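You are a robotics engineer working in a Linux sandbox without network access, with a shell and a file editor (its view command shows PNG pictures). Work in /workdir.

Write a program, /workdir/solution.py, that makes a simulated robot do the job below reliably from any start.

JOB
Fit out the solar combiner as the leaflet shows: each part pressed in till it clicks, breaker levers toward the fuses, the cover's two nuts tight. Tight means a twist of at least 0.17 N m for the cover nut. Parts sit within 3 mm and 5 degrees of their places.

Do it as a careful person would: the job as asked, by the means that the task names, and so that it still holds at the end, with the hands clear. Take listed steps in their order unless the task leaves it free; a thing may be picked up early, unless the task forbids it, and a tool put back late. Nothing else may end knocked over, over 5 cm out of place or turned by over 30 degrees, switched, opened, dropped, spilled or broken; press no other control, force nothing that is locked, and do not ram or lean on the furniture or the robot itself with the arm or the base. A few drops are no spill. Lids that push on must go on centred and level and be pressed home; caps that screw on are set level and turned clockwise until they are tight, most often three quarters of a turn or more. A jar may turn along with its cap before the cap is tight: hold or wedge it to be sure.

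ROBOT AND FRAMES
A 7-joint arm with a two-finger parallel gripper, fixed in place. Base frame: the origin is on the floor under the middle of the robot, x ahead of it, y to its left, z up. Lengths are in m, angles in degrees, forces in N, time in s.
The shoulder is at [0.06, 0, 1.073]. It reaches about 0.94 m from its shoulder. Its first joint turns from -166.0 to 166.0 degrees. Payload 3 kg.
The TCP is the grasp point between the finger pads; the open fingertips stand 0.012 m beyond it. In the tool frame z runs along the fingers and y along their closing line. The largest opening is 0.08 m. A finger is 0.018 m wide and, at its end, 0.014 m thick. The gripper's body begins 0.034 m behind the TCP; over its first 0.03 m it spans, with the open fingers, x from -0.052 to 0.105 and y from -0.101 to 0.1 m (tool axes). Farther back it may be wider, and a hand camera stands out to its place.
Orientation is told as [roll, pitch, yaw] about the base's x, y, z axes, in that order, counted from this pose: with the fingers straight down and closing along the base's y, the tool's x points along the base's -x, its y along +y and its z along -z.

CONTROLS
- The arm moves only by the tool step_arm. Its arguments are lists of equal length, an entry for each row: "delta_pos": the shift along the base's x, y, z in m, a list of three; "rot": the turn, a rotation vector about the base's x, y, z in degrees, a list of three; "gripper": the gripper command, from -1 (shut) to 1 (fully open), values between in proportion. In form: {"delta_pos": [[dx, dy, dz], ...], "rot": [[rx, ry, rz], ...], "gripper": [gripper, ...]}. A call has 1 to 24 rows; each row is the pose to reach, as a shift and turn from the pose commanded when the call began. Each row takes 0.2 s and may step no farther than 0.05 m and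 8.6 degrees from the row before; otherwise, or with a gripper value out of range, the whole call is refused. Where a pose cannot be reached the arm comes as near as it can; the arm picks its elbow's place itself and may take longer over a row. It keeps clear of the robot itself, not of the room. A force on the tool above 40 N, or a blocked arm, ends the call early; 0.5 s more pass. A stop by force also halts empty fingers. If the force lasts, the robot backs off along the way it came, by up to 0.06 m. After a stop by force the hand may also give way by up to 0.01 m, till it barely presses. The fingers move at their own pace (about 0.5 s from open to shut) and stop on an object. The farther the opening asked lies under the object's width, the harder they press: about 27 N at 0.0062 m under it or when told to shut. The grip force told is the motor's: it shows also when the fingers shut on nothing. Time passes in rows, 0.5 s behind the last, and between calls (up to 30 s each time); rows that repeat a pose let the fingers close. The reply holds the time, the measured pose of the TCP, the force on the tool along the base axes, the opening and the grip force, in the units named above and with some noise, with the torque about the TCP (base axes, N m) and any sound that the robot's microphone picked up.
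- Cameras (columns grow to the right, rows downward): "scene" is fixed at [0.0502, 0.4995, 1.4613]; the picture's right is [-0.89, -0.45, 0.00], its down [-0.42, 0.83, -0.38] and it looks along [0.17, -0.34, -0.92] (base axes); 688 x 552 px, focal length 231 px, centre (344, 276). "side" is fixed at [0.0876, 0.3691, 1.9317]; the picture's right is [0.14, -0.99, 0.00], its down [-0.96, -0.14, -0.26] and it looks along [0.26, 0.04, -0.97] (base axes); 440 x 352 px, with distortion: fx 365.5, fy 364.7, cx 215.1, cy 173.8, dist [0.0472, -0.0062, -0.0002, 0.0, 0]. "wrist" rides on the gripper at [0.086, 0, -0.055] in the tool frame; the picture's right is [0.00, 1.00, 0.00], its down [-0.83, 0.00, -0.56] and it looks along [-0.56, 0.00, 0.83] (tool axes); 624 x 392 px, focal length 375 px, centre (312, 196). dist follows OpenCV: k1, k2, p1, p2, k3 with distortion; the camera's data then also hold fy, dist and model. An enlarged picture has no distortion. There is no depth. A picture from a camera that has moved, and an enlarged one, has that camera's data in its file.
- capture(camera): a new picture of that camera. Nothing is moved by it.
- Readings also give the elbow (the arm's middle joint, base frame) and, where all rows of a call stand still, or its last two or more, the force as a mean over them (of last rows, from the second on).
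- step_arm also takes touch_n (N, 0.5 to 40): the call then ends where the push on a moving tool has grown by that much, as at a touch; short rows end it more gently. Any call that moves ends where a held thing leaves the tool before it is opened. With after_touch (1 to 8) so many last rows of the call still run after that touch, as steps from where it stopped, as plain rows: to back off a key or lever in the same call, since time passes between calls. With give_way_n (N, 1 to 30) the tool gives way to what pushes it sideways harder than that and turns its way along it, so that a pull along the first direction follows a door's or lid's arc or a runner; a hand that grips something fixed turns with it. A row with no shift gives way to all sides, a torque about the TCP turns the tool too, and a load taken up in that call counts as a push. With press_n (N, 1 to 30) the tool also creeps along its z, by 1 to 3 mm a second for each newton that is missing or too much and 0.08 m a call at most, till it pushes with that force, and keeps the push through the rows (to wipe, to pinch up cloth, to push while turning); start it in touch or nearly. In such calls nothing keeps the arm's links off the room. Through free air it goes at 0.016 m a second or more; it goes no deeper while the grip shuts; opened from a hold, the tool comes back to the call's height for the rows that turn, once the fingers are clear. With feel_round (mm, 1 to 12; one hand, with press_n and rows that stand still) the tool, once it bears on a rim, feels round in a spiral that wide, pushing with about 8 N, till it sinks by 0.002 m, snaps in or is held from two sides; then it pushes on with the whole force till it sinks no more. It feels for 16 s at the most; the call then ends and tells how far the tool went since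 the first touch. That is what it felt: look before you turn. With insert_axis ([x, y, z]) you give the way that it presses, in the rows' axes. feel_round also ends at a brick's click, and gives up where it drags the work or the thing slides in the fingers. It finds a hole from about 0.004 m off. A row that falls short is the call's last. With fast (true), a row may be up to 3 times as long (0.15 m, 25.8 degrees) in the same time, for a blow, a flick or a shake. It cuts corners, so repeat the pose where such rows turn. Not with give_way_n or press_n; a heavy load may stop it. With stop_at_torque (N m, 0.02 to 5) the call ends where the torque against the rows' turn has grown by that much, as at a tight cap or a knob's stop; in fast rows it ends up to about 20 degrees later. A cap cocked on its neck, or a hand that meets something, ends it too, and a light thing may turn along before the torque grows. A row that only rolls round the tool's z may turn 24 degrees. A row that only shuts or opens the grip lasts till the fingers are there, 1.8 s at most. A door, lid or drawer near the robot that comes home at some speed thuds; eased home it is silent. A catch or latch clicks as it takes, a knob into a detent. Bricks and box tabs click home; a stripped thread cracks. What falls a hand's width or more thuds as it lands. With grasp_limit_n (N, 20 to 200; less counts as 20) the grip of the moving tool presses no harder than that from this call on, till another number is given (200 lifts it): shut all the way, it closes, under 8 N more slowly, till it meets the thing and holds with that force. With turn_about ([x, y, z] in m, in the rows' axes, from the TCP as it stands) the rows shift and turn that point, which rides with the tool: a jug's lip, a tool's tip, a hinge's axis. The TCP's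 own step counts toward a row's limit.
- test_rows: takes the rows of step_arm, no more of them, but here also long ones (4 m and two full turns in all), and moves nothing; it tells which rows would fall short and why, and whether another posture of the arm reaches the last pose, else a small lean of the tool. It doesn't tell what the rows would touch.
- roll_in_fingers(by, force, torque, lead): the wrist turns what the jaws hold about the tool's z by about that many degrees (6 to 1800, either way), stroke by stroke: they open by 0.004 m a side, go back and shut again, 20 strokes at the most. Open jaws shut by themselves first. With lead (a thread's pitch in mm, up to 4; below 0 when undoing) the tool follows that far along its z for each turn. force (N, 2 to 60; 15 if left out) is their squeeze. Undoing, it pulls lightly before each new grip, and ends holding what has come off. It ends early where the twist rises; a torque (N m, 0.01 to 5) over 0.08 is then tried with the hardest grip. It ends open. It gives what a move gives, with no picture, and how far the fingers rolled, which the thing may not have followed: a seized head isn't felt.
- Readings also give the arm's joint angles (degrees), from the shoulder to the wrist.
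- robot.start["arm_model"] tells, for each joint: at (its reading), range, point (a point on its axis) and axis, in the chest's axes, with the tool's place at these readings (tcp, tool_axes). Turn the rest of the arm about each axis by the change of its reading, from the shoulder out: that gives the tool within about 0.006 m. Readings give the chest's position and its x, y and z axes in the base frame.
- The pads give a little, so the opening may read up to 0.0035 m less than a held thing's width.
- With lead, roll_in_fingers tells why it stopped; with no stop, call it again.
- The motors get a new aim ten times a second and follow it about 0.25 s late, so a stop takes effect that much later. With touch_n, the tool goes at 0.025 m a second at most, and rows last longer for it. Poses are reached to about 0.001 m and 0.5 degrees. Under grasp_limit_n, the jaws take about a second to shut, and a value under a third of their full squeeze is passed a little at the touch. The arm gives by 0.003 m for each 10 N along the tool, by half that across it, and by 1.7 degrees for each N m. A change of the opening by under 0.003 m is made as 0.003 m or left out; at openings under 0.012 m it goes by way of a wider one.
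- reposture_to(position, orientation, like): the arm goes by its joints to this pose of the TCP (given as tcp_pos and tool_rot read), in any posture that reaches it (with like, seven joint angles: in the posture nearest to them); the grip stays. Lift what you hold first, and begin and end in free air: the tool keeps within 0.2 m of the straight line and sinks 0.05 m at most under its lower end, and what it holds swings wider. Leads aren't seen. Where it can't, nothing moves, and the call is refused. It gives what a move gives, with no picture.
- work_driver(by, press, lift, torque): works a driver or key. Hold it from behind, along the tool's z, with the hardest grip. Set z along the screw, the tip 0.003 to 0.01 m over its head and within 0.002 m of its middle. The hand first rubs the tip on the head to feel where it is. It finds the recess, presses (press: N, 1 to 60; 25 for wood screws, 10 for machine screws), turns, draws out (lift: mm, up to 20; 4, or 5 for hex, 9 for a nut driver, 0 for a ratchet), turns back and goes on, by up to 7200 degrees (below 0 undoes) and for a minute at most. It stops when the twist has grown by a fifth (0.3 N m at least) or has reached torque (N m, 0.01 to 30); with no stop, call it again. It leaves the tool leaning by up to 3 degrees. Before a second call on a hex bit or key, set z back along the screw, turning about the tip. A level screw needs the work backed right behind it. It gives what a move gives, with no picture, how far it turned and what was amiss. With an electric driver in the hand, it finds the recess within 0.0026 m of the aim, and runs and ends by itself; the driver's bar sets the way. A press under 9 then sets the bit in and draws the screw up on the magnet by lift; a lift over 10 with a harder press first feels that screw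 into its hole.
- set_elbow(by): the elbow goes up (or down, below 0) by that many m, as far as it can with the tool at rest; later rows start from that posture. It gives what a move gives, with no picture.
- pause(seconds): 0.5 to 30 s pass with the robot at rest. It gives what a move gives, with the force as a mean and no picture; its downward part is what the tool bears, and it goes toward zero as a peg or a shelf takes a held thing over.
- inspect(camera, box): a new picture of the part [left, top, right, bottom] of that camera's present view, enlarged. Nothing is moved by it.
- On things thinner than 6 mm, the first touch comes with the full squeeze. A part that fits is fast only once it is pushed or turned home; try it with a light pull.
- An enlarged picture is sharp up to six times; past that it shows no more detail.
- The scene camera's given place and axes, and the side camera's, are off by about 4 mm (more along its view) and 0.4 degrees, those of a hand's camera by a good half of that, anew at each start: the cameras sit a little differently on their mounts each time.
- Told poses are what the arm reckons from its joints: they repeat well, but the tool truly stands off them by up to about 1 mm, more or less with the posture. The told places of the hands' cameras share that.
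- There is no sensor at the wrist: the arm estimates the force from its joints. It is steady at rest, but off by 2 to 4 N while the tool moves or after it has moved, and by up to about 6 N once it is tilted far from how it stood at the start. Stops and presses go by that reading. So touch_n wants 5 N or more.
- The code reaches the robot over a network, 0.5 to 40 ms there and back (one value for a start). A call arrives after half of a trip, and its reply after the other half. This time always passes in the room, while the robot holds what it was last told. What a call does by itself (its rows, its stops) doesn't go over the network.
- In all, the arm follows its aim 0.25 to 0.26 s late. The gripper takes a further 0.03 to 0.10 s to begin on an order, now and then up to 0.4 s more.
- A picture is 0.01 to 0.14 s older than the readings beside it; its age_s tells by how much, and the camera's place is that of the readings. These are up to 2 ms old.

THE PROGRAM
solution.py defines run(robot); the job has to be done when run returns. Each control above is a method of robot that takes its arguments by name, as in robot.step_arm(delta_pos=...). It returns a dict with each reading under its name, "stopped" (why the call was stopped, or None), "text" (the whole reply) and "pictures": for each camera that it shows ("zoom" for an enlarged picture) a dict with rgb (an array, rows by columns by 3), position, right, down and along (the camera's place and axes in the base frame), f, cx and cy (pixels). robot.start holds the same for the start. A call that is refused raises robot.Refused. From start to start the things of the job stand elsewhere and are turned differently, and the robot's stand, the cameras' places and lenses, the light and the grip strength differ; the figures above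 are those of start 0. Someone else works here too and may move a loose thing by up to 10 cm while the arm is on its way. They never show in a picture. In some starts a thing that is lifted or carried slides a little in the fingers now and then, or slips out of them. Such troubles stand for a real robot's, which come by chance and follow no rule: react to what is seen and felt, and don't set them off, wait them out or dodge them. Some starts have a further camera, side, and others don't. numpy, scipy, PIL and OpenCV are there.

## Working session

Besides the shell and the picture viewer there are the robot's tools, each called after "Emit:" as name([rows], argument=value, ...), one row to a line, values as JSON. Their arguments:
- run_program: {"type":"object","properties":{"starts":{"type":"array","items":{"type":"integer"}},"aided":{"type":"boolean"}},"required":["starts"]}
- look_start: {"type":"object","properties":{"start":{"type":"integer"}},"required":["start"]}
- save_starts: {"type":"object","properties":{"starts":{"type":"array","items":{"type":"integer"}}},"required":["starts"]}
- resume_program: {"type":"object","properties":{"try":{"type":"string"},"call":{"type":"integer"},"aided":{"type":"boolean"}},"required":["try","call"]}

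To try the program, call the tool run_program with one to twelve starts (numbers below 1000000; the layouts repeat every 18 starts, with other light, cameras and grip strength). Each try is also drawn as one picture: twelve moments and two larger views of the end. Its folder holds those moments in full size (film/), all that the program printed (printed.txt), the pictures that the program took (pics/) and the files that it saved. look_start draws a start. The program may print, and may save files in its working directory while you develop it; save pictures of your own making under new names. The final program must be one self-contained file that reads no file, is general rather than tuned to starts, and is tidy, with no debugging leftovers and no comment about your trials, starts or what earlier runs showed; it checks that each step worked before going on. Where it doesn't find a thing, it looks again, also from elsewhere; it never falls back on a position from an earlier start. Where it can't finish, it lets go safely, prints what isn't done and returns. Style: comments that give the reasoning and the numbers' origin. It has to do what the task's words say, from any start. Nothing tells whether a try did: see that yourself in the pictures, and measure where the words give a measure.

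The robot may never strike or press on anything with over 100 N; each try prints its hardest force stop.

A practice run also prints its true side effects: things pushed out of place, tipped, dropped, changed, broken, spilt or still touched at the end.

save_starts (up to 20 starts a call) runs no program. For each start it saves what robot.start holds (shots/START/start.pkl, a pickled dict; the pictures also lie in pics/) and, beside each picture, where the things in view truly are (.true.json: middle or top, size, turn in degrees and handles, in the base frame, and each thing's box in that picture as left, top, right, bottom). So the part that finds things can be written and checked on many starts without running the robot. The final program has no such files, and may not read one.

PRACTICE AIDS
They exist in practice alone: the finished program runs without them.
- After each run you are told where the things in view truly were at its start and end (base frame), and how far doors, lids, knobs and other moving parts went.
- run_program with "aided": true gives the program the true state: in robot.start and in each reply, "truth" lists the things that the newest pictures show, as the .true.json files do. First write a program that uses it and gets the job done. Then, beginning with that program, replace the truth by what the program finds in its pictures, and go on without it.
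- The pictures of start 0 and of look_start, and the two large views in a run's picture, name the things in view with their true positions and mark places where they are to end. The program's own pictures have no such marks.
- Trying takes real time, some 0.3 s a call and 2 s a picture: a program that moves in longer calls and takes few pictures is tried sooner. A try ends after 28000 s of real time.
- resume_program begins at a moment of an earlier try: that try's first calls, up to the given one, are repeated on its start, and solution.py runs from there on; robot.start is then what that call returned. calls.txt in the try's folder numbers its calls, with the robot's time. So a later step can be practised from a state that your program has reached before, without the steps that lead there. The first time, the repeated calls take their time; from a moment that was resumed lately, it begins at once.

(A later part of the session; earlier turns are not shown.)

```bash
cd /workdir && sed -n 1,330p src/j_job.py
```

```text
# ---------------------------------------------------------------- looking

def hidden_from(eye, points, blockers):
    """The share of these points that something hides."""
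    hidden = [shape.hides(apply(inverse(at), points), apply(inverse(at), eye)) for shape, at in blockers]
    return np.any(hidden, axis=0).mean()


def end_on(thing, eye, blockers):
    """Rates a viewpoint by how well it shows one of a plug's ends."""
    sight = eye - thing.middle
    squarely = sight @ thing.at[:3, 2] / np.linalg.norm(sight)
    end = apply(thing.at, np.array([(x, y, 54 * (squarely > 0)) for x in both(8) for y in both(21)]) * MM)
    return 6 * min(0.6, abs(squarely)) * (hidden_from(eye, end, blockers) == 0)


def find_top(thing, picture, blockers, least=0.2):
    """Tells a plug's top by its white print, and turns its pose over if need be. Returns whether an end showed.

    least: the cosine of the most slanting view of an end that will do.
    """
    at, shape = thing.at, thing.kind.shape
    over = pose(shape.middle) @ turn('y', 180) @ pose(-shape.middle)
    if (picture.eye - thing.middle) @ at[:3, 2] < 0:
        at = at @ over
    sight = picture.eye - apply(at, (0, 0, shape.high[2]))
    if sight @ at[:3, 2] < least * np.linalg.norm(sight):
        return False
    at, _ = fit(shape, at, [picture], reach=1.5, blockers=blockers)
    points = apply(at, np.array(list(itertools.product(np.linspace(-6, 6, 9), np.linspace(-19, 19, 40), [54]))) * MM)
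    if picture.unblocked(points, blockers).mean() < 0.97:
        return False
    rgb = picture.sample(picture.project(points), picture.rgb / picture.grey)
    whiteness = (rgb.min(1) + 4) / (rgb.max(1) + 4)
    print_, ground = np.percentile(whiteness, (92, 15))
    spread = (print_ - ground) / (1.03 - ground)  # glare pales the ground; over 0.7 on the print, under 0.3 on a bare end
    keep('top', thing.kind, at, at)  # dev
    say('top', round(float(spread), 2), np.percentile(whiteness, (15, 50, 92)).round(2))  # dev
    thing.at, thing.top_known = at if spread > 0.5 else at @ over, True
    return True


class Scout:
    """Takes the hand camera round, and keeps the bench's state up to date."""

    def __init__(self, arm):
        self.arm, self.bench, self.planner = arm, None, None
        self.eyes = []  # where it has lately looked from; a second look is to show something new
        self.pictures, self.searched = [], []  # what it has seen and where it has searched since a thing was last moved

    def forget(self):
        self.eyes, self.pictures, self.searched = [], [], []

    def go(self, goal, load=None):
        arm = self.arm
        if arm.jammed or arm.wound and not load:
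            self.unwind()
        arm.follow(self.planner.path(arm.pose, goal, arm.opening, load))
        arm.raise_elbow()

    def rise(self, by):
        if self.arm.jammed:
            self.unwind()
        else:
            self.arm.rise(by)

    def unwind(self):
        """Takes the arm to its usual posture, above the leaflet's height and well in front of it."""
        arm, bearing = self.arm, self.arm.chain.bearing(self.bench.box)
        say('UNWIND', arm.joints.round().tolist())  # dev
        arm.unwind(shift(*arm.chain.shoulder[:2]) @ turn('z', bearing) @ tool_pose((0.45, 0, TABLE_Z + 0.38), 45))

    def begin(self, start):
        """Finds the box, calibrates the hand camera on it, and surveys the bench."""
        match, box = max((spot_box(Picture(data)) for data in start['pictures'].values()), key=lambda found: found[0])
        if match < BOX_MATCH:
            box = self.sweep_for_box()
        self.bench = Bench(box)
        self.planner = Planner(self.arm.chain, self.bench)
        marks = apply(box, [(x, y, FLOOR * MM) for x in both(0.075) for y in (-0.065, 0.058)])
        close = []
        for swing in (270, 180, 90):
            self.go(Arm.viewpoint(marks.mean(0), heading(box[:, 0]) + swing, 0.27, 12))
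            close.append(self.arm.picture(marks, 0.012))
        wide = self.survey()
        self.bench.box, self.arm.mount = calibrate(box, close + wide)
        self.bench.leaflet = spot_leaflet(wide, self.bench.box)[1]
        self.bench.update(wide)
        self.take_stock()

    def take_stock(self):
        """Looks round the box if parts are missing, since it may have hidden them."""
        for x, y in ((0, 0.14), (0.17, 0), (-0.17, 0), (0, -0.14)):
            if any(self.bench.lacking(kind) > 0 for kind in KINDS.values()):
                self.glance(apply(self.bench.box, (x, y, 0)))

    def sweep_for_box(self):
        """Swings the hand round at the height at which it starts, looking outward."""
        arm = self.arm
        for bearing in (0, 40, 80, -40, -80):
            view = shift(*arm.chain.shoulder[:2]) @ turn('z', bearing) @ tool_pose((0.42, 0, arm.pose[2, 3]), 180, 5)
            arm.follow(arm.chain.arc(arm.pose, view))
            match, box = spot_box(arm.picture())
            if match > BOX_MATCH:
                return box
        raise Trouble('the box is nowhere to be seen')

    def survey(self, aside=0.0):
        """Pictures of the whole bench, in two rows of three; `aside` shifts them along it."""
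        pictures, yaw = [], heading(self.bench.box[:, 0]) + 90
        self.arm.opening = OPEN
        for x, y in ((0.34, -0.06), (0, -0.06), (-0.34, -0.06), (-0.34, 0.12), (0, 0.12), (0.34, 0.12)):
            target = apply(self.bench.box, (min(x + aside, 0.36), y, 0))
            views = (Arm.viewpoint(target, yaw, 0.47, lean) for lean in range(25, -20, -5))
            view = next((view for view in views if self.arm.chain.solve(view) is not None), None)
            if view is not None:
                self.go(view)
                pictures.append(self.arm.picture())
        self.pictures = self.pictures[-12:] + pictures
        return pictures

    def look(self, target, distance, thing=None):
        """A picture of a place, past whatever may hide it; None if no viewpoint is within reach."""
        blockers = self.bench.near(pose(target), self.bench.blockers(thing))
        around = target + np.array(list(itertools.product(both(0.02), both(0.02), [0.005])))

        def prefer(eye):
            stale = sum(ramp(np.linalg.norm(eye - other), 0.15, 0) for other in self.eyes)
            bonus = end_on(thing, eye, blockers) if thing and not thing.top_known else 0.0
            return bonus - 2 * hidden_from(eye, around, blockers) - 2 * stale

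        view = self.planner.viewpoint(target, distance, prefer)
        if view is None:
            return None
        self.arm.opening = OPEN
        self.go(view)
        picture = self.arm.picture()
        self.eyes.append(picture.eye)
        self.pictures = self.pictures[-17:] + [picture]
        return picture

    def glance(self, place):
        picture = self.look(place, 0.33)
        if picture:
            self.bench.update([picture])

    def examine(self, thing):
        """Measures a thing from close by. Returns it as it is now known, or None if it is not there."""
        kind, confirmed = thing.kind, False
        for _ in range(3):
            picture = self.look(thing.middle, max(0.27, 2.2 * kind.bulk.radius), thing)
            if picture is None:
                break
            self.bench.update([picture])
            there = [t for t in self.bench.things if t.kind is kind and np.linalg.norm(t.middle - thing.middle) < 0.035]
            say('examined', kind.name, [(round(t.score, 2), miss(kind, t.at)) for t in there])  # dev
            if not there:
                return None
            thing = max(there, key=lambda t: t.score)
            thing.view, confirmed = picture, thing.score > CONFIRMED
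            keep('look', kind, thing.at, thing.at)  # dev
            if confirmed and (thing.top_known or find_top(
                    thing, self.arm.picture(apply(thing.at, kind.shape.corners)), self.bench.blockers(thing))):
                break
        if confirmed:
            return thing
        thing.score, thing.trusted = min(thing.score, LIKELY), False
        return None

    def track_down(self, kind, place):
        """Searches for a part at a place, in the box and wherever its colour has shown. Returns where it is, or None."""
        for _ in range(4):
            leads = [place, self.bench.box[:3, 3]] + self.bench.leads(kind, self.pictures)
            leads = [p for p in leads if all(np.linalg.norm((p - other)[:2]) > 0.05 for other in self.searched)]
            if not leads:
                self.forget()
                break
            self.searched.append(min(leads, key=lambda lead: np.linalg.norm((lead - place)[:2])))
            found = self.find_fallen(kind, self.searched[-1])
            if found is not None:
                return found
        return None

    def find_fallen(self, kind, place):
        """Looks from three sides for a part that may lie in any way on anything. Returns where it is, or None."""
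        bench, target = self.bench, np.r_[place[:2], TABLE_Z + kind.view_height]
        others = [t.middle for t in bench.things if t.kind is kind and t.score > CONFIRMED]
        self.eyes.clear()
        pictures = list(filter(None, [self.look(target, 0.30) for _ in range(3)]))
        self.eyes.clear()
        if not pictures:
            return None
        bench.update(pictures)
        for thing in bench.things:
            if thing.kind is kind and thing.score > CLEAR and all(np.linalg.norm(thing.middle - at) > 0.01 for at in others):
                return thing.middle
        # On its seat it does not stand out, since the marks there have its colour.
        seats = [apply(raised(bench.box @ step.seats[0], 6 * MM), kind.glint_at) for step in STEPS if step.kind is kind]
        spots = bench.blobs(kind, pictures, place) + [s for s in seats if np.linalg.norm((s - place)[:2]) < 0.06]
        thing = bench.hunt(kind, pictures, spots)
        say('HUNT', kind.name, thing and (round(thing.score, 2), brief(inverse(bench.box) @ thing.at), miss(kind, thing.at)))  # dev
        rivals = [t for t in bench.things if thing and not t.sure and gap(kind.bulk, thing.at, t.kind.bulk, t.at) < 0]
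        if thing is None or thing.score < max([CONFIRMED] + [t.score for t in rivals]):
            return None
        thing.propped = True
        bench.things = [t for t in bench.things if t not in rivals] + [thing]
        return thing.middle

    def candidates(self, step, near=None):
        """Yields the loose parts that suit a step, each freshly measured. near: where one was last put or lost."""
        def urgency(thing):
            recent = near is not None and np.linalg.norm(thing.middle - near) < 0.12
            way = apart(thing.at, self.bench.box @ step.seats[0])[0]
            return min(thing.score, SURE) + recent + 2 * self.bench.in_box(thing.middle) - way / 4

        kind, done = step.kind, []
        for aside in (None, -0.12, 0.1):
            if aside is not None:
                self.bench.update(self.survey(aside))
                done = []
            while True:
                things = [t for t in self.bench.things if t.kind is kind
                          and all(np.linalg.norm(t.middle - place) > 0.02 for place in done)]
                if not things:
                    break
                thing = max(things, key=urgency)
                done.append(thing.middle)
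                thing = self.examine(thing)
                if thing:
                    done.append(thing.middle)
                    yield thing
            if any(t.kind is kind and t.score > CONFIRMED for t in self.bench.things):
                return


# ---------------------------------------------------------------- handling

# How far (mm and degrees, along and about the tool's axes) a part may be from where it was gripped.
GRIPPED = (0.5, 0.4, 0.5, 1.0, 2.5, 1.0)
SLID = (3.0, 0.4, 3.0, 1.0, 8.0, 1.0)  # the pads still fix three of the six
ASKEW = (3.0, 1.5, 3.0, 6.0, 8.0, 6.0)
GOOD_FIT = 0.62  # a part that sits as thought has 0.7 to 0.9 of its edges borne out
BOX_DRIFT = (1.0, 1.0, 0.7, 0.1, 0.1, 0.3)  # the box seems to shift as the arm's error changes with its posture
FIRM = 26  # N; with the overshoot of a stop this stays under the arm's own limit of 40
OVERTRAVEL = 0.012  # the arm gives 3 mm for each 10 N, so a firm push is aimed this far past the seat
NUT_TORQUES = (0.32, 0.24)  # N m; 0.17 is asked and the arm's estimate is rough; a weak grip may slip at the first
NUT_PITCH = 1.0  # mm, as on any 6 mm stud
NUT_WRIST = -120  # the last joint's angle from which it has room for strokes of half a turn


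class Job:
    def __init__(self, robot):
        self.robot, self.arm = robot, Arm(robot)
        self.scout = Scout(self.arm)
        self.held = self.grasp = None
        self.place = None  # where the part in work was last put down or lost
        self.lost = None  # a part that is out of the fingers and has yet to be found again

    @property
    def bench(self):
        return self.scout.bench

    @property
    def planner(self):
        return self.scout.planner

    def held_at(self):
        return self.arm.pose @ self.grasp.grip

    def carry(self, goal):
        self.scout.go(self.grasp.tool(goal), (self.held.kind.bulk, self.grasp.grip))

    def measure_grip(self, picture):
        """Finds how the held part sits in the fingers. Returns the share of its edges that bear that out."""
        tool, kind, grasp = self.arm.pose, self.held.kind, self.grasp
        blockers = self.bench.near(tool, self.bench.blockers(), 0.1)
        at, quality = fit(kind.shape, tool @ grasp.taken, [picture], GRIPPED, 2.0, tool[:3, :3], blockers)
        first = quality  # dev
        # A slide goes downward and turns the part about the closing line. A corner that catches in a pad's groove
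        # leaves it askew. Depth shows poorly in one picture, so either is believed only if it explains clearly more.
        slides = [raised(tool, -drop * MM) @ turn('y', angle) @ grasp.taken
                  for drop, angle in itertools.product((0, 4, 8, 13), (0, -12, 12, -25, 25))]
        skews = [tool @ grasp.before] + [tool @ turn(axis, a) @ grasp.taken for axis in 'xz' for a in (-20, -10, 10, 20)]
        moved = False
        for likely, others, freedom in ((slides[:1], slides[1:], SLID), ([], skews, ASKEW)):
            finds = [fit(kind.shape, start, [picture], freedom, 3.0, tool[:3, :3], blockers)
                     for start in likely + (others if quality < GOOD_FIT else [])]
            other, better = max(finds, key=lambda found: found[1], default=(at, 0))
            if better > max(quality + 0.1, GOOD_FIT + 0.08):
                at, quality, moved = other, better, True
        at = kind.unspun(at, tool @ grasp.taken)
        keep('grip', kind, tool @ grasp.taken, at)  # dev
        say('grip', round(first, 2), round(quality, 2), 'SLID' if moved else '', brief(inverse(grasp.taken) @ inverse(tool) @ at), miss(kind, at))  # dev
        grasp.grip = inverse(tool) @ at
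        if moved:
            grasp.taken, grasp.slid = grasp.grip, True
        return quality

    def pick(self, thing, grasp):
        arm, kind = self.arm, thing.kind

        def backed_off(by):
            return kind.squared(thing.at) @ inverse(grasp.before) @ pose(by * grasp.way)

        arm.opening, self.place = grasp.opening, thing.middle
        self.scout.go(backed_off(HOVER))
        picture = arm.picture()
        found = self.bench.remeasure(thing, [picture], credit=0.55)
        keep('hover', kind, thing.at, found[0] if found else thing.at)  # dev
        say('hover', found and (round(found[1], 2), brief(inverse(thing.at) @ found[0]), miss(kind, found[0])))  # dev
        if found and thing.view and self.bench.lies_otherwise(thing, picture):
            raise Trouble(f'the {kind.name} does not lie as it seemed to')
        if found and found[1] < 0.3:
            self.bench.things.remove(thing)
            raise Trouble(f'the {kind.name} is not where it was')
        if found:
            thing.at = found[0]
        if 'plug' in kind.name and thing.top_known:  # a second opinion, since it would go in upside down too
            top = thing.at[:3, 2]
            if find_top(thing, picture, self.bench.blockers(thing), 0.55) and thing.at[:3, 2] @ top < 0:
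                raise Trouble(f'the {kind.name} is the other way up')
        tool = backed_off(0)
        if arm.move(tool, 0.005, touch_n=8) and apart(arm.pose, tool)[0] > 2.5 * MM:
            self.planner.barred.append(tool)
            raise Trouble(f'the fingers met something on the way to the {kind.name}')
        arm.set_opening(0)
        # The pads give, so the opening reads up to 3.5 mm less than the width.
        if not grasp.width - 5 * MM < arm.width < grasp.across + 2 * MM:
```

```bash
cd /workdir && sed -n 331,700p src/j_job.py; cat src/k_run.py src/x_dev.py src/e4.py src/e7.py
```

```text
            self.planner.barred.append(tool)
            raise Trouble(f'the fingers missed the {kind.name}')
        self.bench.things.remove(thing)
        self.scout.forget()
        self.held, self.grasp, arm.holding = thing, grasp, True
        lifted = raised(arm.pose, 5 * MM)
        arm.follow([lifted] + arm.line(lifted, lifted @ pose(0.02 * grasp.way), 0.01))
        if self.measure_grip(arm.picture()) < 0.35:
            arm.move(tool, 0.005, touch_n=6)
            self.let_go()
            raise Trouble(f'the {kind.name} does not sit in the fingers as it should')

    def let_go(self):
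        """Opens as far as there is room, and leaves upward."""
        arm, thing = self.arm, self.held
        thing.at = self.held_at()
        rated = self.planner.putting(self.grasp, thing.at, self.planner.obstacles(thing))
        self.held = None
        arm.set_opening(rated[1] if rated else arm.width + 6 * MM)
        arm.rise(0.06)
        return thing

    def set_down(self, goal, planned=True):
        """Puts the held part on the bench; at `goal` if the hand can still do that."""
        arm, kind, grasp = self.arm, self.held.kind, self.grasp
        doubt = 0.0  # how far off the part may be after a slide, since depth shows poorly
        for _ in range(3):
            if not planned or grasp.slid and not self.planner.putting(grasp, raised(goal, 3 * MM), self.planner.obstacles()):
                goal = self.planner.lay_down(kind, grasp, goal)
                say('LAYDOWN', round(lean_of(grasp.tool(goal))), brief(goal))  # dev
            doubt = 0.012 if grasp.slid or not planned else doubt
            planned, grasp.slid = True, False
            self.carry(raised(goal, 0.02 + doubt))
            if self.measure_grip(arm.picture()) < GOOD_FIT:
                doubt = 0.012
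            if not grasp.slid:
                break
        arm.move(grasp.tool(raised(goal, 8 * MM + doubt)), 0.01)
        arm.move(grasp.tool(raised(goal, -5 * MM - doubt)), 0.002, touch_n=6)
        thing = self.let_go()
        thing.at, thing.placed, thing.propped, thing.view = kind.levelled(goal, TABLE_Z), True, False, None
        if doubt or apart(thing.at, goal)[1] > 8 or not thing.top_known:  # if it may have tipped over, look at it again
            thing.score, thing.top_known = LIKELY, 'plug' not in kind.name
        self.bench.things.append(thing)
        self.place = thing.middle

    def check_slide(self, step, seat):
        """A part that has slid may no longer go in from this grasp."""
        goal = raised(self.bench.box @ seat, step.short)
        if self.grasp.slid and (abs(lean_of(self.grasp.tool(goal))) > step.lean + 2
                                or not self.planner.putting(self.grasp, goal, self.planner.obstacles())):
            raise Trouble(f'the {step.kind.name} has slid too far in the fingers')

    def aim(self, step, seat, above):
        """Measures part and box in one picture and brings the part to just `above` its entry. Returns the seat's pose."""
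        arm, bench = self.arm, self.bench
        picture = arm.picture()
        self.measure_grip(picture)
        self.check_slide(step, seat)
        blockers = [(self.held.kind.bulk, self.held_at())] + [(t.kind.bulk, t.at) for t in bench.fitted]
        box, quality = fit(BOX, bench.box, [picture], BOX_DRIFT, 2.0, bench.box[:3, :3], blockers)
        keep('box', None, bench.box, box)  # dev
        say('box', round(quality, 2), brief(inverse(bench.box) @ box))  # dev
        goal = (box if quality > 0.5 else bench.box) @ seat
        arm.settle(self.grasp.tool(raised(goal, step.entry + above)))
        return goal

    def lower(self, step, seat):
        """Brings the held part into its place, and has it click there if it can be pushed that far from this grasp."""
        arm, clicks = self.arm, step.kind.top and not step.short
        for last in (False, False, True):
            self.aim(step, seat, 5 * MM)
            goal = self.aim(step, seat, 3 * MM)

            def is_in(lenient):
                return arm.clicked or (lenient or not clicks) and self.held_at()[2, 3] - goal[2, 3] < step.inside

            arm.clicked = False
            arm.move(self.grasp.tool(raised(goal, step.short or -OVERTRAVEL)), 0.002, touch_n=step.push)
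            say('down', brief(inverse(goal) @ self.held_at()), arm.clicked)  # dev
            if not is_in(False):  # a small circling finds the opening, and frees a part that is held by friction
                arm.follow([arm.pose] * 5, press_n=FIRM + 4 if clicks else 10, feel_round=2.5, insert_axis=[0, 0, -1])
                say('FELT', brief(inverse(goal) @ self.held_at()), arm.clicked)  # dev
            if is_in(last or self.held_at()[2, 3] < goal[2, 3] + MM):
                return
            arm.rise(step.entry + 0.015)
        raise Trouble(f'the {step.kind.name} does not go into its place')

    def push_home(self, thing):
        """Pushes a part down with the shut fingers."""
        arm, goal = self.arm, thing.at
        point, line = thing.kind.top
        obstacles = self.planner.obstacles(thing)
        tools = [tool_across(apply(goal, point), side * goal[:3, :3] @ line) @ shift(z=-FINGERTIP) for side in both(1)]
        tool = min(tools, key=lambda tool: (self.planner.rate([tool], 0, (1,), obstacles) or [9])[0])
        arm.opening = 0.0
        self.scout.go(raised(tool, 0.03))
        arm.settle(raised(tool, 0.015))
        arm.move(raised(tool, -OVERTRAVEL), 0.002, touch_n=FIRM + 4)
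        height = arm.pose[2, 3] - tool[2, 3]  # dev
        arm.move(raised(tool, 0.05), 0.015)
        say('PUSHED', round(height / MM, 1), arm.clicked)  # dev

    def tighten(self):
        """Runs the held nut down its stud, and twists it tight."""
        arm = self.arm
        arm.holding = False

        def twist_met(by, force, torque):
            reply = arm.note(self.robot.roll_in_fingers(by=by, force=force, torque=torque, lead=NUT_PITCH))
            if arm.width < self.grasp.width / 2:
                raise Trouble('the nut has come off its stud')
            arm.set_opening(self.grasp.width + 11 * MM)
            # The strokes may leave the last joint at its end, and the next ones would then wring the whole arm.
            back = NUT_WRIST - arm.joints[6]
            arm.follow([arm.pose @ turn('z', angle) for angle in np.linspace(0, back, 2 + int(abs(back) / 8))[1:]])
            arm.raise_elbow()
            return 'torque asked' in (reply['stopped'] or '')

        for count in range(6):  # 800 degrees fit into the minute that a call may last; the stud takes six turns
            # A light grip may slip on a tight nut unnoticed, so the hardest grip has the last word.
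            if (twist_met(800, 15, NUT_TORQUES[1]) or count > 1) and any(twist_met(90, 60, t) for t in NUT_TORQUES):
                return
        raise Trouble('the nut does not get tight')

    def insert(self, step, planned):
        bench = self.bench

        def wrist_off(seat):
            joints = self.arm.chain.solve(self.grasp.tool(bench.box @ seat))
            return np.inf if joints is None else abs(joints[6] - NUT_WRIST)

        seat = min(step.seats, key=wrist_off if step.kind.round else lambda seat: apart(bench.box @ seat, planned)[1])
        self.check_slide(step, seat)
        self.carry(raised(bench.box @ seat, step.entry + 0.025))
        self.lower(step, seat)
        if step.kind.round:
            self.tighten()
        bench.fitted.append(self.held)
        thing = self.held
        try:
            self.let_go()
        finally:
            thing.at = bench.box @ seat

    def secure(self, thing):
        """Makes sure that a part which has a catch has clicked. If it will not, it counts as loose again."""
        for _ in range(2):
            if thing.kind.top and not self.arm.clicked:
                self.push_home(thing)
        self.arm.picture()  # dev
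        keep('left', thing.kind, thing.at, thing.at)  # dev
        say('left', miss(thing.kind, thing.at))  # dev
        if thing.kind.top and not self.arm.clicked:
            self.lost = self.bench.fitted.pop()
            raise Trouble(f'the {thing.kind.name} does not click')

    # ---- the order of work

    def handle(self, thing, step, avoiding=None):
        """Makes one move with a part. Returns whether it is now fitted, or None if it cannot be moved."""
        if not thing.top_known:  # it first has to come out into the open
            avoiding = avoiding or []
        move = self.planner.next_move(thing, step, avoiding)
        if move is None:
            say('NOPLAN', thing.kind.name)  # dev
            snap(thing, step)  # dev
            return None
        grasp, goal, seated = move
        say('move', thing.kind.name, round(lean_of(grasp.tool(thing.at))), round(lean_of(grasp.tool(goal))), round(grasp.width / MM), seated, 'from', (apply(inverse(self.bench.box), thing.middle) / MM).round().tolist())  # dev
        self.pick(thing, grasp)
        if seated:
            self.insert(step, goal)
        else:
            self.set_down(goal)
        return seated

    def put_aside(self, thing, steps):
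        """Moves a part to where it can still be taken when its turn comes. Returns whether it did."""
        turn_at = [step.kind for step in steps].index(thing.kind)
        coming = [(step.kind.bulk, self.bench.box @ step.seats[0]) for step in steps[:turn_at + 1]]
        thing = self.scout.examine(thing)
        return bool(thing) and self.handle(thing, steps[turn_at], coming) is not None

    def nudge(self, thing):
        """Pushes a thing that cannot be taken where it lies. Returns whether there was a way to."""
        arm, push = self.arm, self.planner.shove(thing)
        if push is None:
            return False
        tool, on_top, way, self.lost = push
        say('NUDGE', thing.kind.name, (apply(inverse(self.bench.box), [thing.middle, self.lost.middle]) / MM).round().tolist(), on_top, round(lean_of(tool)), round(apart(thing.at, self.lost.at)[1]))  # dev
        self.planner.barred.append(tool)
        arm.opening = 0.0
        self.scout.go(raised(tool, 0.04))
        self.bench.things.remove(thing)
        self.scout.forget()
        arm.move(raised(tool, -8 * MM * on_top), 0.003, touch_n=8)
        start = raised(arm.pose, -3 * MM * on_top)  # after a touch it barely presses; this gives about 10 N to drag with
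        arm.follow([start] + arm.line(start, pose(way) @ start, 0.004), touch_n=24 if on_top else 12)
        arm.move(pose(-3 * MM * way / np.linalg.norm(way) * (not on_top)) @ arm.pose)
        self.recover()
        return True

    def make_room(self, steps):
        """Takes loose parts away from the box that lie in it, or that the next part would shut in."""
        coming = [(steps[0].kind.bulk, self.bench.box @ steps[0].seats[0])]
        later = {step.kind for step in steps[1:]}
        for thing in list(self.bench.things):
            if thing not in self.bench.things or thing.kind not in later or not self.bench.near(thing.at, coming):
                continue
            if self.bench.in_box(thing.middle):
                if thing.kind is not steps[0].kind and not self.put_aside(thing, steps) and thing.sure:
                    self.nudge(thing)
                continue
            then = self.planner.effort(thing, coming)
            if then > 2.5 and then > self.planner.effort(thing) + 1:
                say('ROOM', thing.kind.name, round(then, 1))  # dev
                self.put_aside(thing, steps)

    def advance(self, steps):
        """Fits the first of these parts, or else clears a neighbour out of its way."""
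        step, stuck = steps[0], []
        self.make_room(steps)
        for thing in self.scout.candidates(step, self.place):
            for _ in range(5):  # to fetch it, to turn it over in two moves, and to fit it
                seated = self.handle(thing, step)
                if seated or not thing.sure:
                    return
                if seated is None:
                    break
            if self.bench.in_box(thing.middle) and self.nudge(thing):  # each further part would hem it in more
                return
            stuck.append(thing)
        if not stuck:
            if self.scout.track_down(step.kind, self.bench.box[:3, 3] if self.place is None else self.place) is not None:
                return
            raise Trouble(f'no {step.kind.name} is to be seen')
        kinds, thing = {step.kind for step in steps}, stuck[-1]
        for other in sorted(self.bench.things, key=lambda t: gap(t.kind.bulk, t.at, step.kind.bulk, thing.at))[:4]:
            if (other not in stuck and not other.placed and other.kind in kinds
                    and gap(other.kind.bulk, other.at, step.kind.bulk, thing.at) < 0.1 and self.put_aside(other, steps)):
                return
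        if thing in self.bench.things and self.nudge(thing):
            return
        raise Trouble(f'the {step.kind.name} cannot be reached')

    def withdraw(self):
        """Puts back what is still held and gets the hand clear."""
        arm = self.arm
        if self.held and arm.holding:
            self.scout.rise(0.02)
            self.set_down(self.held.at, planned=False)
            return
        if self.held:
            self.held.at = self.held_at()
            self.lost, self.held = self.held, None
            say('LOST at', (apply(inverse(self.bench.box), self.held_at()[:3, 3]) / MM).round().tolist())  # dev
        arm.set_opening(arm.width + 6 * MM)
        if arm.pose[2, 3] < TABLE_Z + 0.2:
            self.scout.rise(0.07)

    def recover(self):
        """Gets the hand clear, and looks at where the trouble was."""
        self.withdraw()
        if self.lost:
            lost, self.lost = self.lost, None
            found = self.scout.track_down(lost.kind, lost.middle)
            self.place = lost.middle if found is None else found
        elif self.place is not None:
            self.scout.glance(self.place)

    def do(self, steps):
        """Fits the first of these parts, in as many moves and tries as is reasonable."""
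        self.bench.things = [t for t in self.bench.things if self.bench.is_loose(t.kind)]
        self.place, troubles, shaken = None, [], False
        while len(troubles) < 8:
            try:
                if shaken:
                    shaken = False
                    self.recover()
                for _ in range(5):
                    if len(self.bench.fitted) + len(steps) > len(STEPS):
                        return self.secure(self.bench.fitted[-1])
                    self.advance(steps)
                raise Trouble(f'the {steps[0].kind.name} does not come to lie as needed')
            except Trouble as trouble:
                say('TROUBLE', trouble)  # dev
                troubles.append(trouble)
                shaken = True
        raise troubles[-1]


def run(robot):
    job, stop = Job(robot), None
    try:
        job.scout.begin(robot.start)
        while len(job.bench.fitted) < len(STEPS):
            job.do(STEPS[len(job.bench.fitted):])
    except Trouble as trouble:
        stop = trouble
    try:
        job.withdraw()
    except Trouble as trouble:
        print(f'The hand could not be got clear: {trouble}.')
    if stop:
        left = STEPS[len(job.bench.fitted) if job.bench else 0:]
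        print(f'Stopped, as {stop}. Not done: {", ".join(step.kind.name for step in left)}.')
    else:
        print('The combiner is fitted out.')


# ---- development wrapper (not in the final program)
import pickle, time
class Rec:
    def __init__(s, robot):
        s.r=robot; s.start=robot.start; s.Refused=robot.Refused; s.pics=[]; s.n=0; s.f=open('trace.txt','w'); s.truth=robot.start.get('truth'); s.last=robot.start
    def __getattr__(s,name):
        def call(**k):
            r=getattr(s.r,name)(**k); s.n+=1
            if r.get('truth'): s.truth=r['truth']
            if r.get('pictures') and name in('capture','inspect'):
                p=dict(next(iter(r['pictures'].values()))); p['rgb']=cv2.imencode('.jpg',p['rgb'],[cv2.IMWRITE_JPEG_QUALITY,96,cv2.IMWRITE_JPEG_SAMPLING_FACTOR,cv2.IMWRITE_JPEG_SAMPLING_FACTOR_444])[1]
                p.update(call=s.n,truth=r.get('truth'),tcp_pos=s.last['tcp_pos'],tool_rot=s.last['tool_rot'],width=s.last['width'],camera=k.get('camera'))
                s.pics.append(p); s.f.write(f'[{s.n}] {name} pic {len(s.pics)-1}\n')
            elif 'tcp_pos' in r:
                s.last=r
                o={a:b for a,b in k.items() if a not in('delta_pos','rot','gripper')}
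                extra=[l for l in r['text'].split('\n') if l.split(':')[0] not in ('t','tcp_pos','tool_rot','ft_force','moment','width','grip_force','joint angles','elbow','chest position','chest axes',"joints allow a turn about the tool's z of")]
                d=(len(k['delta_pos']),np.round(np.array(k['delta_pos'][-1])*1000,1).tolist()) if 'delta_pos' in k else ''
                s.f.write(f"[{s.n}] t{r['t']} {name.replace('step_arm','')} {d} {o or ''} z{r['tcp_pos'][2]} F{r['ft_force']} M{r['moment']} w{r['width']} g{r['grip_force']} {[e for e in extra if not e.startswith('mean force')] or ''} || p{r['tcp_pos']} r{r['tool_rot']} j{np.round(r['joint angles']).astype(int).tolist()}\n")
            else: s.f.write(f"[{s.n}] {name} {r.get('text')}\n")
            s.f.flush(); return r
        return call
    def say(s,*a): s.f.write('## '+' '.join(str(x) for x in a)+'\n'); s.f.flush()
    def save(s,**k): pickle.dump(dict(pics=s.pics,fits=FITS,snaps=SNAPS,**k),open('log.pkl','wb'))

REC=None
NM={'blue string fuse':'blue fuse','yellow string fuse':'yellow fuse','circuit breaker':'breaker','red surge plug':'red plug','green surge plug':'green plug'}
def say(*a):
    if REC: REC.say(*a)
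def brief(p): return str((p[:3,3]*1000).round(1).tolist())+str(Rotation.from_matrix(p[:3,:3]).as_rotvec(degrees=True).round(1).tolist())
def miss(kind,at):
    T=[t for t in (REC.truth or []) if NM.get(t['name'],t['name'])==kind.name]
    if not T: return ''
    c=apply(at,kind.bulk.middle); t=min(T,key=lambda t:np.linalg.norm(c-t['centre']))
    return 'true-est '+str(((np.array(t['centre'])-c)@REC.job.bench.box[:3,:3]*1000).round(1).tolist())+f" z {t['centre'][2]} tilt {t.get('tilt')}"
SNAPS=[]
def snap(thing,step):
    j=REC.job; B=j.bench; row=lambda t:(t.kind.name,t.at.copy(),t.score)
    SNAPS.append(dict(thing=B.things.index(thing),step=STEPS.index(step),things=[row(t) for t in B.things],fitted=[row(t) for t in B.fitted],leaflet=B.leaflet,ground=list(j.planner.ground)))
FITS=[]
def keep(what,kind,before,after):
    if REC: FITS.append(dict(what=what,kind=kind and kind.name,before=before,after=after,pic=len(REC.pics)-1))
import traceback
_run=run; _do=Job.do; _init=Job.__init__; T0=time.time()
def do(self,steps):
    say('=====',len(self.bench.fitted),steps[0].kind.name,round(time.time()-T0)); return _do(self,steps)
def init(self,robot): _init(self,robot); REC.job=self
Job.do=do; Job.__init__=init
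def run(robot):
    global REC
    REC=robot=Rec(robot)
    try: _run(robot)
    except Exception as e:
        say('END',traceback.format_exc()); print('END',repr(e)[:150])
    robot.save(box=REC.job.bench.box,mount=REC.job.arm.mount)
import traceback
class DropJob(Job):
    rng=None; P=0.3
    def carry(self, goal):
        arm=self.arm; tool=self.grasp.tool
        rows=self.planner.path(arm.pose,tool(goal),arm.opening,(self.held.kind.bulk,self.grasp.grip))
        if self.rng.random()>self.P*min(1.3,len(rows)/13) or self.count>=2: return Job.carry(self,goal)
        self.count+=1
        k=int(self.rng.integers(len(rows))); k0=max(0,k-8)
        if k0: arm.follow(rows[:k0])
        rr=rows[k0:k+2]; g=min(1,2*(self.grasp.width+.012)/OPEN-1); n=max(0,len(rr)-2)
        arm.holding=False
        arm.note(self.robot.step_arm(delta_pos=[(p[:3,3]-arm.commanded[:3,3]).tolist() for p in rr+rr[-1:]],
            rot=[turn_between(arm.commanded,p).tolist() for p in rr+rr[-1:]],gripper=[-1]*n+[g]*(len(rr)+1-n)))
        arm.opening=arm.width
        say('DROP',self.held.kind.name,(apply(inverse(self.bench.box),self.held_at()[:3,3])/MM).round().tolist(),'pic',len(REC.pics))
        raise Trouble('the part slipped out of the fingers')
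def run(robot):
    global REC
    REC=robot=Rec(robot); job=REC.job=DropJob(robot); t0=time.time(); k=-1; bad=[]
    job.rng=np.random.default_rng(int(robot.start['pictures']['wrist']['rgb'].sum())+SEED)
    try:
        job.scout.begin(robot.start); say('box',brief(job.bench.box),brief(job.arm.mount),[(t.kind.name,round(t.score,2)) for t in job.bench.things])
        while len(job.bench.fitted)<len(STEPS):
            k=len(job.bench.fitted); job.count=0
            say('=====',k,STEPS[k].kind.name,round(time.time()-t0))
            try: job.do(STEPS[k:])
            except Trouble as t:
                say('FAILED',k,t); bad.append(k)
                if len(bad)>2: break
                job.recover()
                if len(job.bench.fitted)==k: job.bench.fitted.append(Thing(STEPS[k].kind,shift(9,9),1))
        print('done',bad,round(time.time()-t0))
    except Exception as e:
        say('END',traceback.format_exc()); print('END',k,repr(e)[:150])
    robot.save(box=job.bench.box,mount=job.arm.mount)
SEED=0
```

```bash
cd /workdir && cat sub.py && for f in src/[a-w]_*.py; do grep -v '# dev$' $f | awk -v f=$f 'length>120{print f": "length": "$0}'; done; cat sm.sh
```

```text
def sub(p,a,b,n=1):
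    p='src/'+p; s=open(p).read(); assert s.count(a)>=1,(p,a); assert n==0 or s.count(a)==n,(p,a,s.count(a)); open(p,'w').write(s.replace(a,b))
def between(p,a,b,new):
    p='src/'+p; s=open(p).read(); i=s.index(a); j=s.index(b,i) if b else len(s); open(p,'w').write(s[:i]+new+s[j:])
src/b_kin.py: 121:                 step = np.degrees(np.linalg.lstsq(jacobian, miss * min(1.0, 0.02 / np.linalg.norm(miss)), rcond=0.05)[0])
src/d_models.py: 124:         """Ways it may come to lie after a fall, like `rests`: first the usual ones, then slanting ones, then all others."""
src/d_models.py: 131:         return [self.rests] + [[t for t, near in zip(tilts, off) if low < near <= high] for low, high in ((0.8, 0.99), (0.3, 0.8))]
src/d_models.py: 123:     holds = [(X, 19.5, (0, 0, 41)), (X, 19.5, (0, 0, 35)), (X, 58, (0, 0, 17)), (Z, 43, (0, 0, 21.5)), (Y, 12, (0, 0, 33))]
src/e_vision.py: 122:             self.line_maps[colour] = 1.4 * cv2.GaussianBlur(np.dstack([xx - yy, 2 * xy]) / sharpest[..., None], (0, 0), 1)
src/e_vision.py: 122:         inner, outer = (self.sample(pixels + side * outward + offsets[:, None], self.colours[colour]) for side in both(1))
src/e_vision.py: 122:     maps = {colour: cv2.GaussianBlur(picture.sample(pixels, picture.colours[colour]) * picture.shows(pixels), (0, 0), 1.2)
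src/g_arm.py: 121:         """Gets into the posture that the plans count on. That swings the hand by up to 0.2 m, so `goal` lies high up."""
src/g_arm.py: 121:         return Picture(next(iter(reply['pictures'].values())), self.mount, self.grey, [(fingers(self.width), self.pose)])
src/h_bench.py: 134:             if thing.kind.name == 'fuse board' and kind.shape.radius < 0.05 and (np.abs(local[:2]) < thing.kind.shape.high[:2]).all():
src/h_bench.py: 125:         """Checks from two sides that a thing lies as high, as level and as upright as was thought. If not, corrects that."""
src/h_bench.py: 122:             if lowest(kind.shape, at) > -3 * MM and np.abs(apply(at - usual[0], kind.shape.corners)[:, 2]).max() > 3 * MM:
src/h_bench.py: 124:         """The fits to a thing that one picture shows within `span` of one of these poses, and not inside something else."""
src/h_bench.py: 122:                 and all(shape.distance(apply(inverse(at), [t.middle])) > 3 * MM for shape, at in taken + self.fixtures())]
src/h_bench.py: 125:         """Searches views from several sides for a thing that lies in any way on anything, its colour at one of the spots."""
src/i_plan.py: 122:         lack = 1.3 * MM - min(lowest(tips, tool), lowest(BODY, tool) - MM, *(gap(tips, tool, *other) for other in others))
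src/i_plan.py: 124:             tool = tool_across(point, side * at[:3, :3] @ line) @ shift(aside * MM) @ turn('y', lean) @ shift(z=-PAD_MIDDLE)
src/i_plan.py: 137:                       for on_top, off, spin, lean in itertools.product((0, 1), (0, -1, 1), range(0, 360, 45), (0, -20, 20, -35, 35, 50)))
src/i_plan.py: 122:             if (all(self.room(p, 0, obstacles, ROOM) >= ROOM for p in stroke) and gap(BODY, tool, bulk, thing.at) > 8 * MM
src/i_plan.py: 123:                     and lowest(BODY, tool) > ROOM and not self.is_barred(tool) and self.strain(tool, obstacles) is not None
src/i_plan.py: 126:         slides = [by * (self.bench.box @ turn('z', angle))[:3, 0] for by in (0.02, 0.05, 0.09) for angle in range(0, 360, 30)]
src/i_plan.py: 125:             moves = [pose(pivot + share * slide) @ turn('z', share * angle) @ pose(-pivot) for share in (0.25, 0.5, 0.75, 1)]
src/i_plan.py: 121:             return sum((1 + 3 * self.bench.in_box(middle) + 4 * ramp(inland, 0.02, -0.04)) * (0.04 + lowest(load[0], at))
src/i_plan.py: 130:         shifts = [np.eye(3)[k] * by for k in (0, 1) for by in (beyond[k] - corners[:, k].min(), -beyond[k] - corners[:, k].max())]
src/j_job.py: 122:     spread = (print_ - ground) / (1.03 - ground)  # glare pales the ground; over 0.7 on the print, under 0.3 on a bare end
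src/j_job.py: 121:         """Searches for a part at a place, in the box and wherever its colour has shown. Returns where it is, or None."""
src/j_job.py: 125:             if thing.kind is kind and thing.score > CLEAR and all(np.linalg.norm(thing.middle - at) > 0.01 for at in others):
src/j_job.py: 121:         skews = [tool @ grasp.before] + [tool @ turn(axis, a) @ grasp.taken for axis in 'xz' for a in (-20, -10, 10, 20)]
src/j_job.py: 125:             if not planned or grasp.slid and not self.planner.putting(grasp, raised(goal, 3 * MM), self.planner.obstacles()):
src/j_job.py: 122:         """Measures part and box in one picture and brings the part to just `above` its entry. Returns the seat's pose."""
src/j_job.py: 121:         start = raised(arm.pose, -3 * MM * on_top)  # after a touch it barely presses; this gives about 10 N to drag with
src/j_job.py: 121:             if self.scout.track_down(step.kind, self.bench.box[:3, 3] if self.place is None else self.place) is not None:
src/j_job.py: 121:                     and gap(other.kind.bulk, other.at, step.kind.bulk, thing.at) < 0.1 and self.put_aside(other, steps)):
#!/bin/sh
# sm.sh RUNPREFIX : drops and troubles per start
for d in runs/$1_start*; do echo "$(basename $d | cut -c10-) $(tail -1 $d/printed.txt | cut -c1-60 | sed 's/The combiner is fitted out./ok/'): $(awk '/^## =====/{k=$3} /^## (TROUBLE|LOST|NUDGE|UNWIND|FELT|LAYDOWN|NOPLAN|ROOM)/{ if($0!~/slipped out/) printf "<%s>%s; ",k,substr($0,4,62)}' $d/trace.txt | sed 's/\.0\b//g; s/, /,/g; s/TROUBLE the //g; s/LOST at /L/g' | cut -c1-${W:-420})"; done
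```

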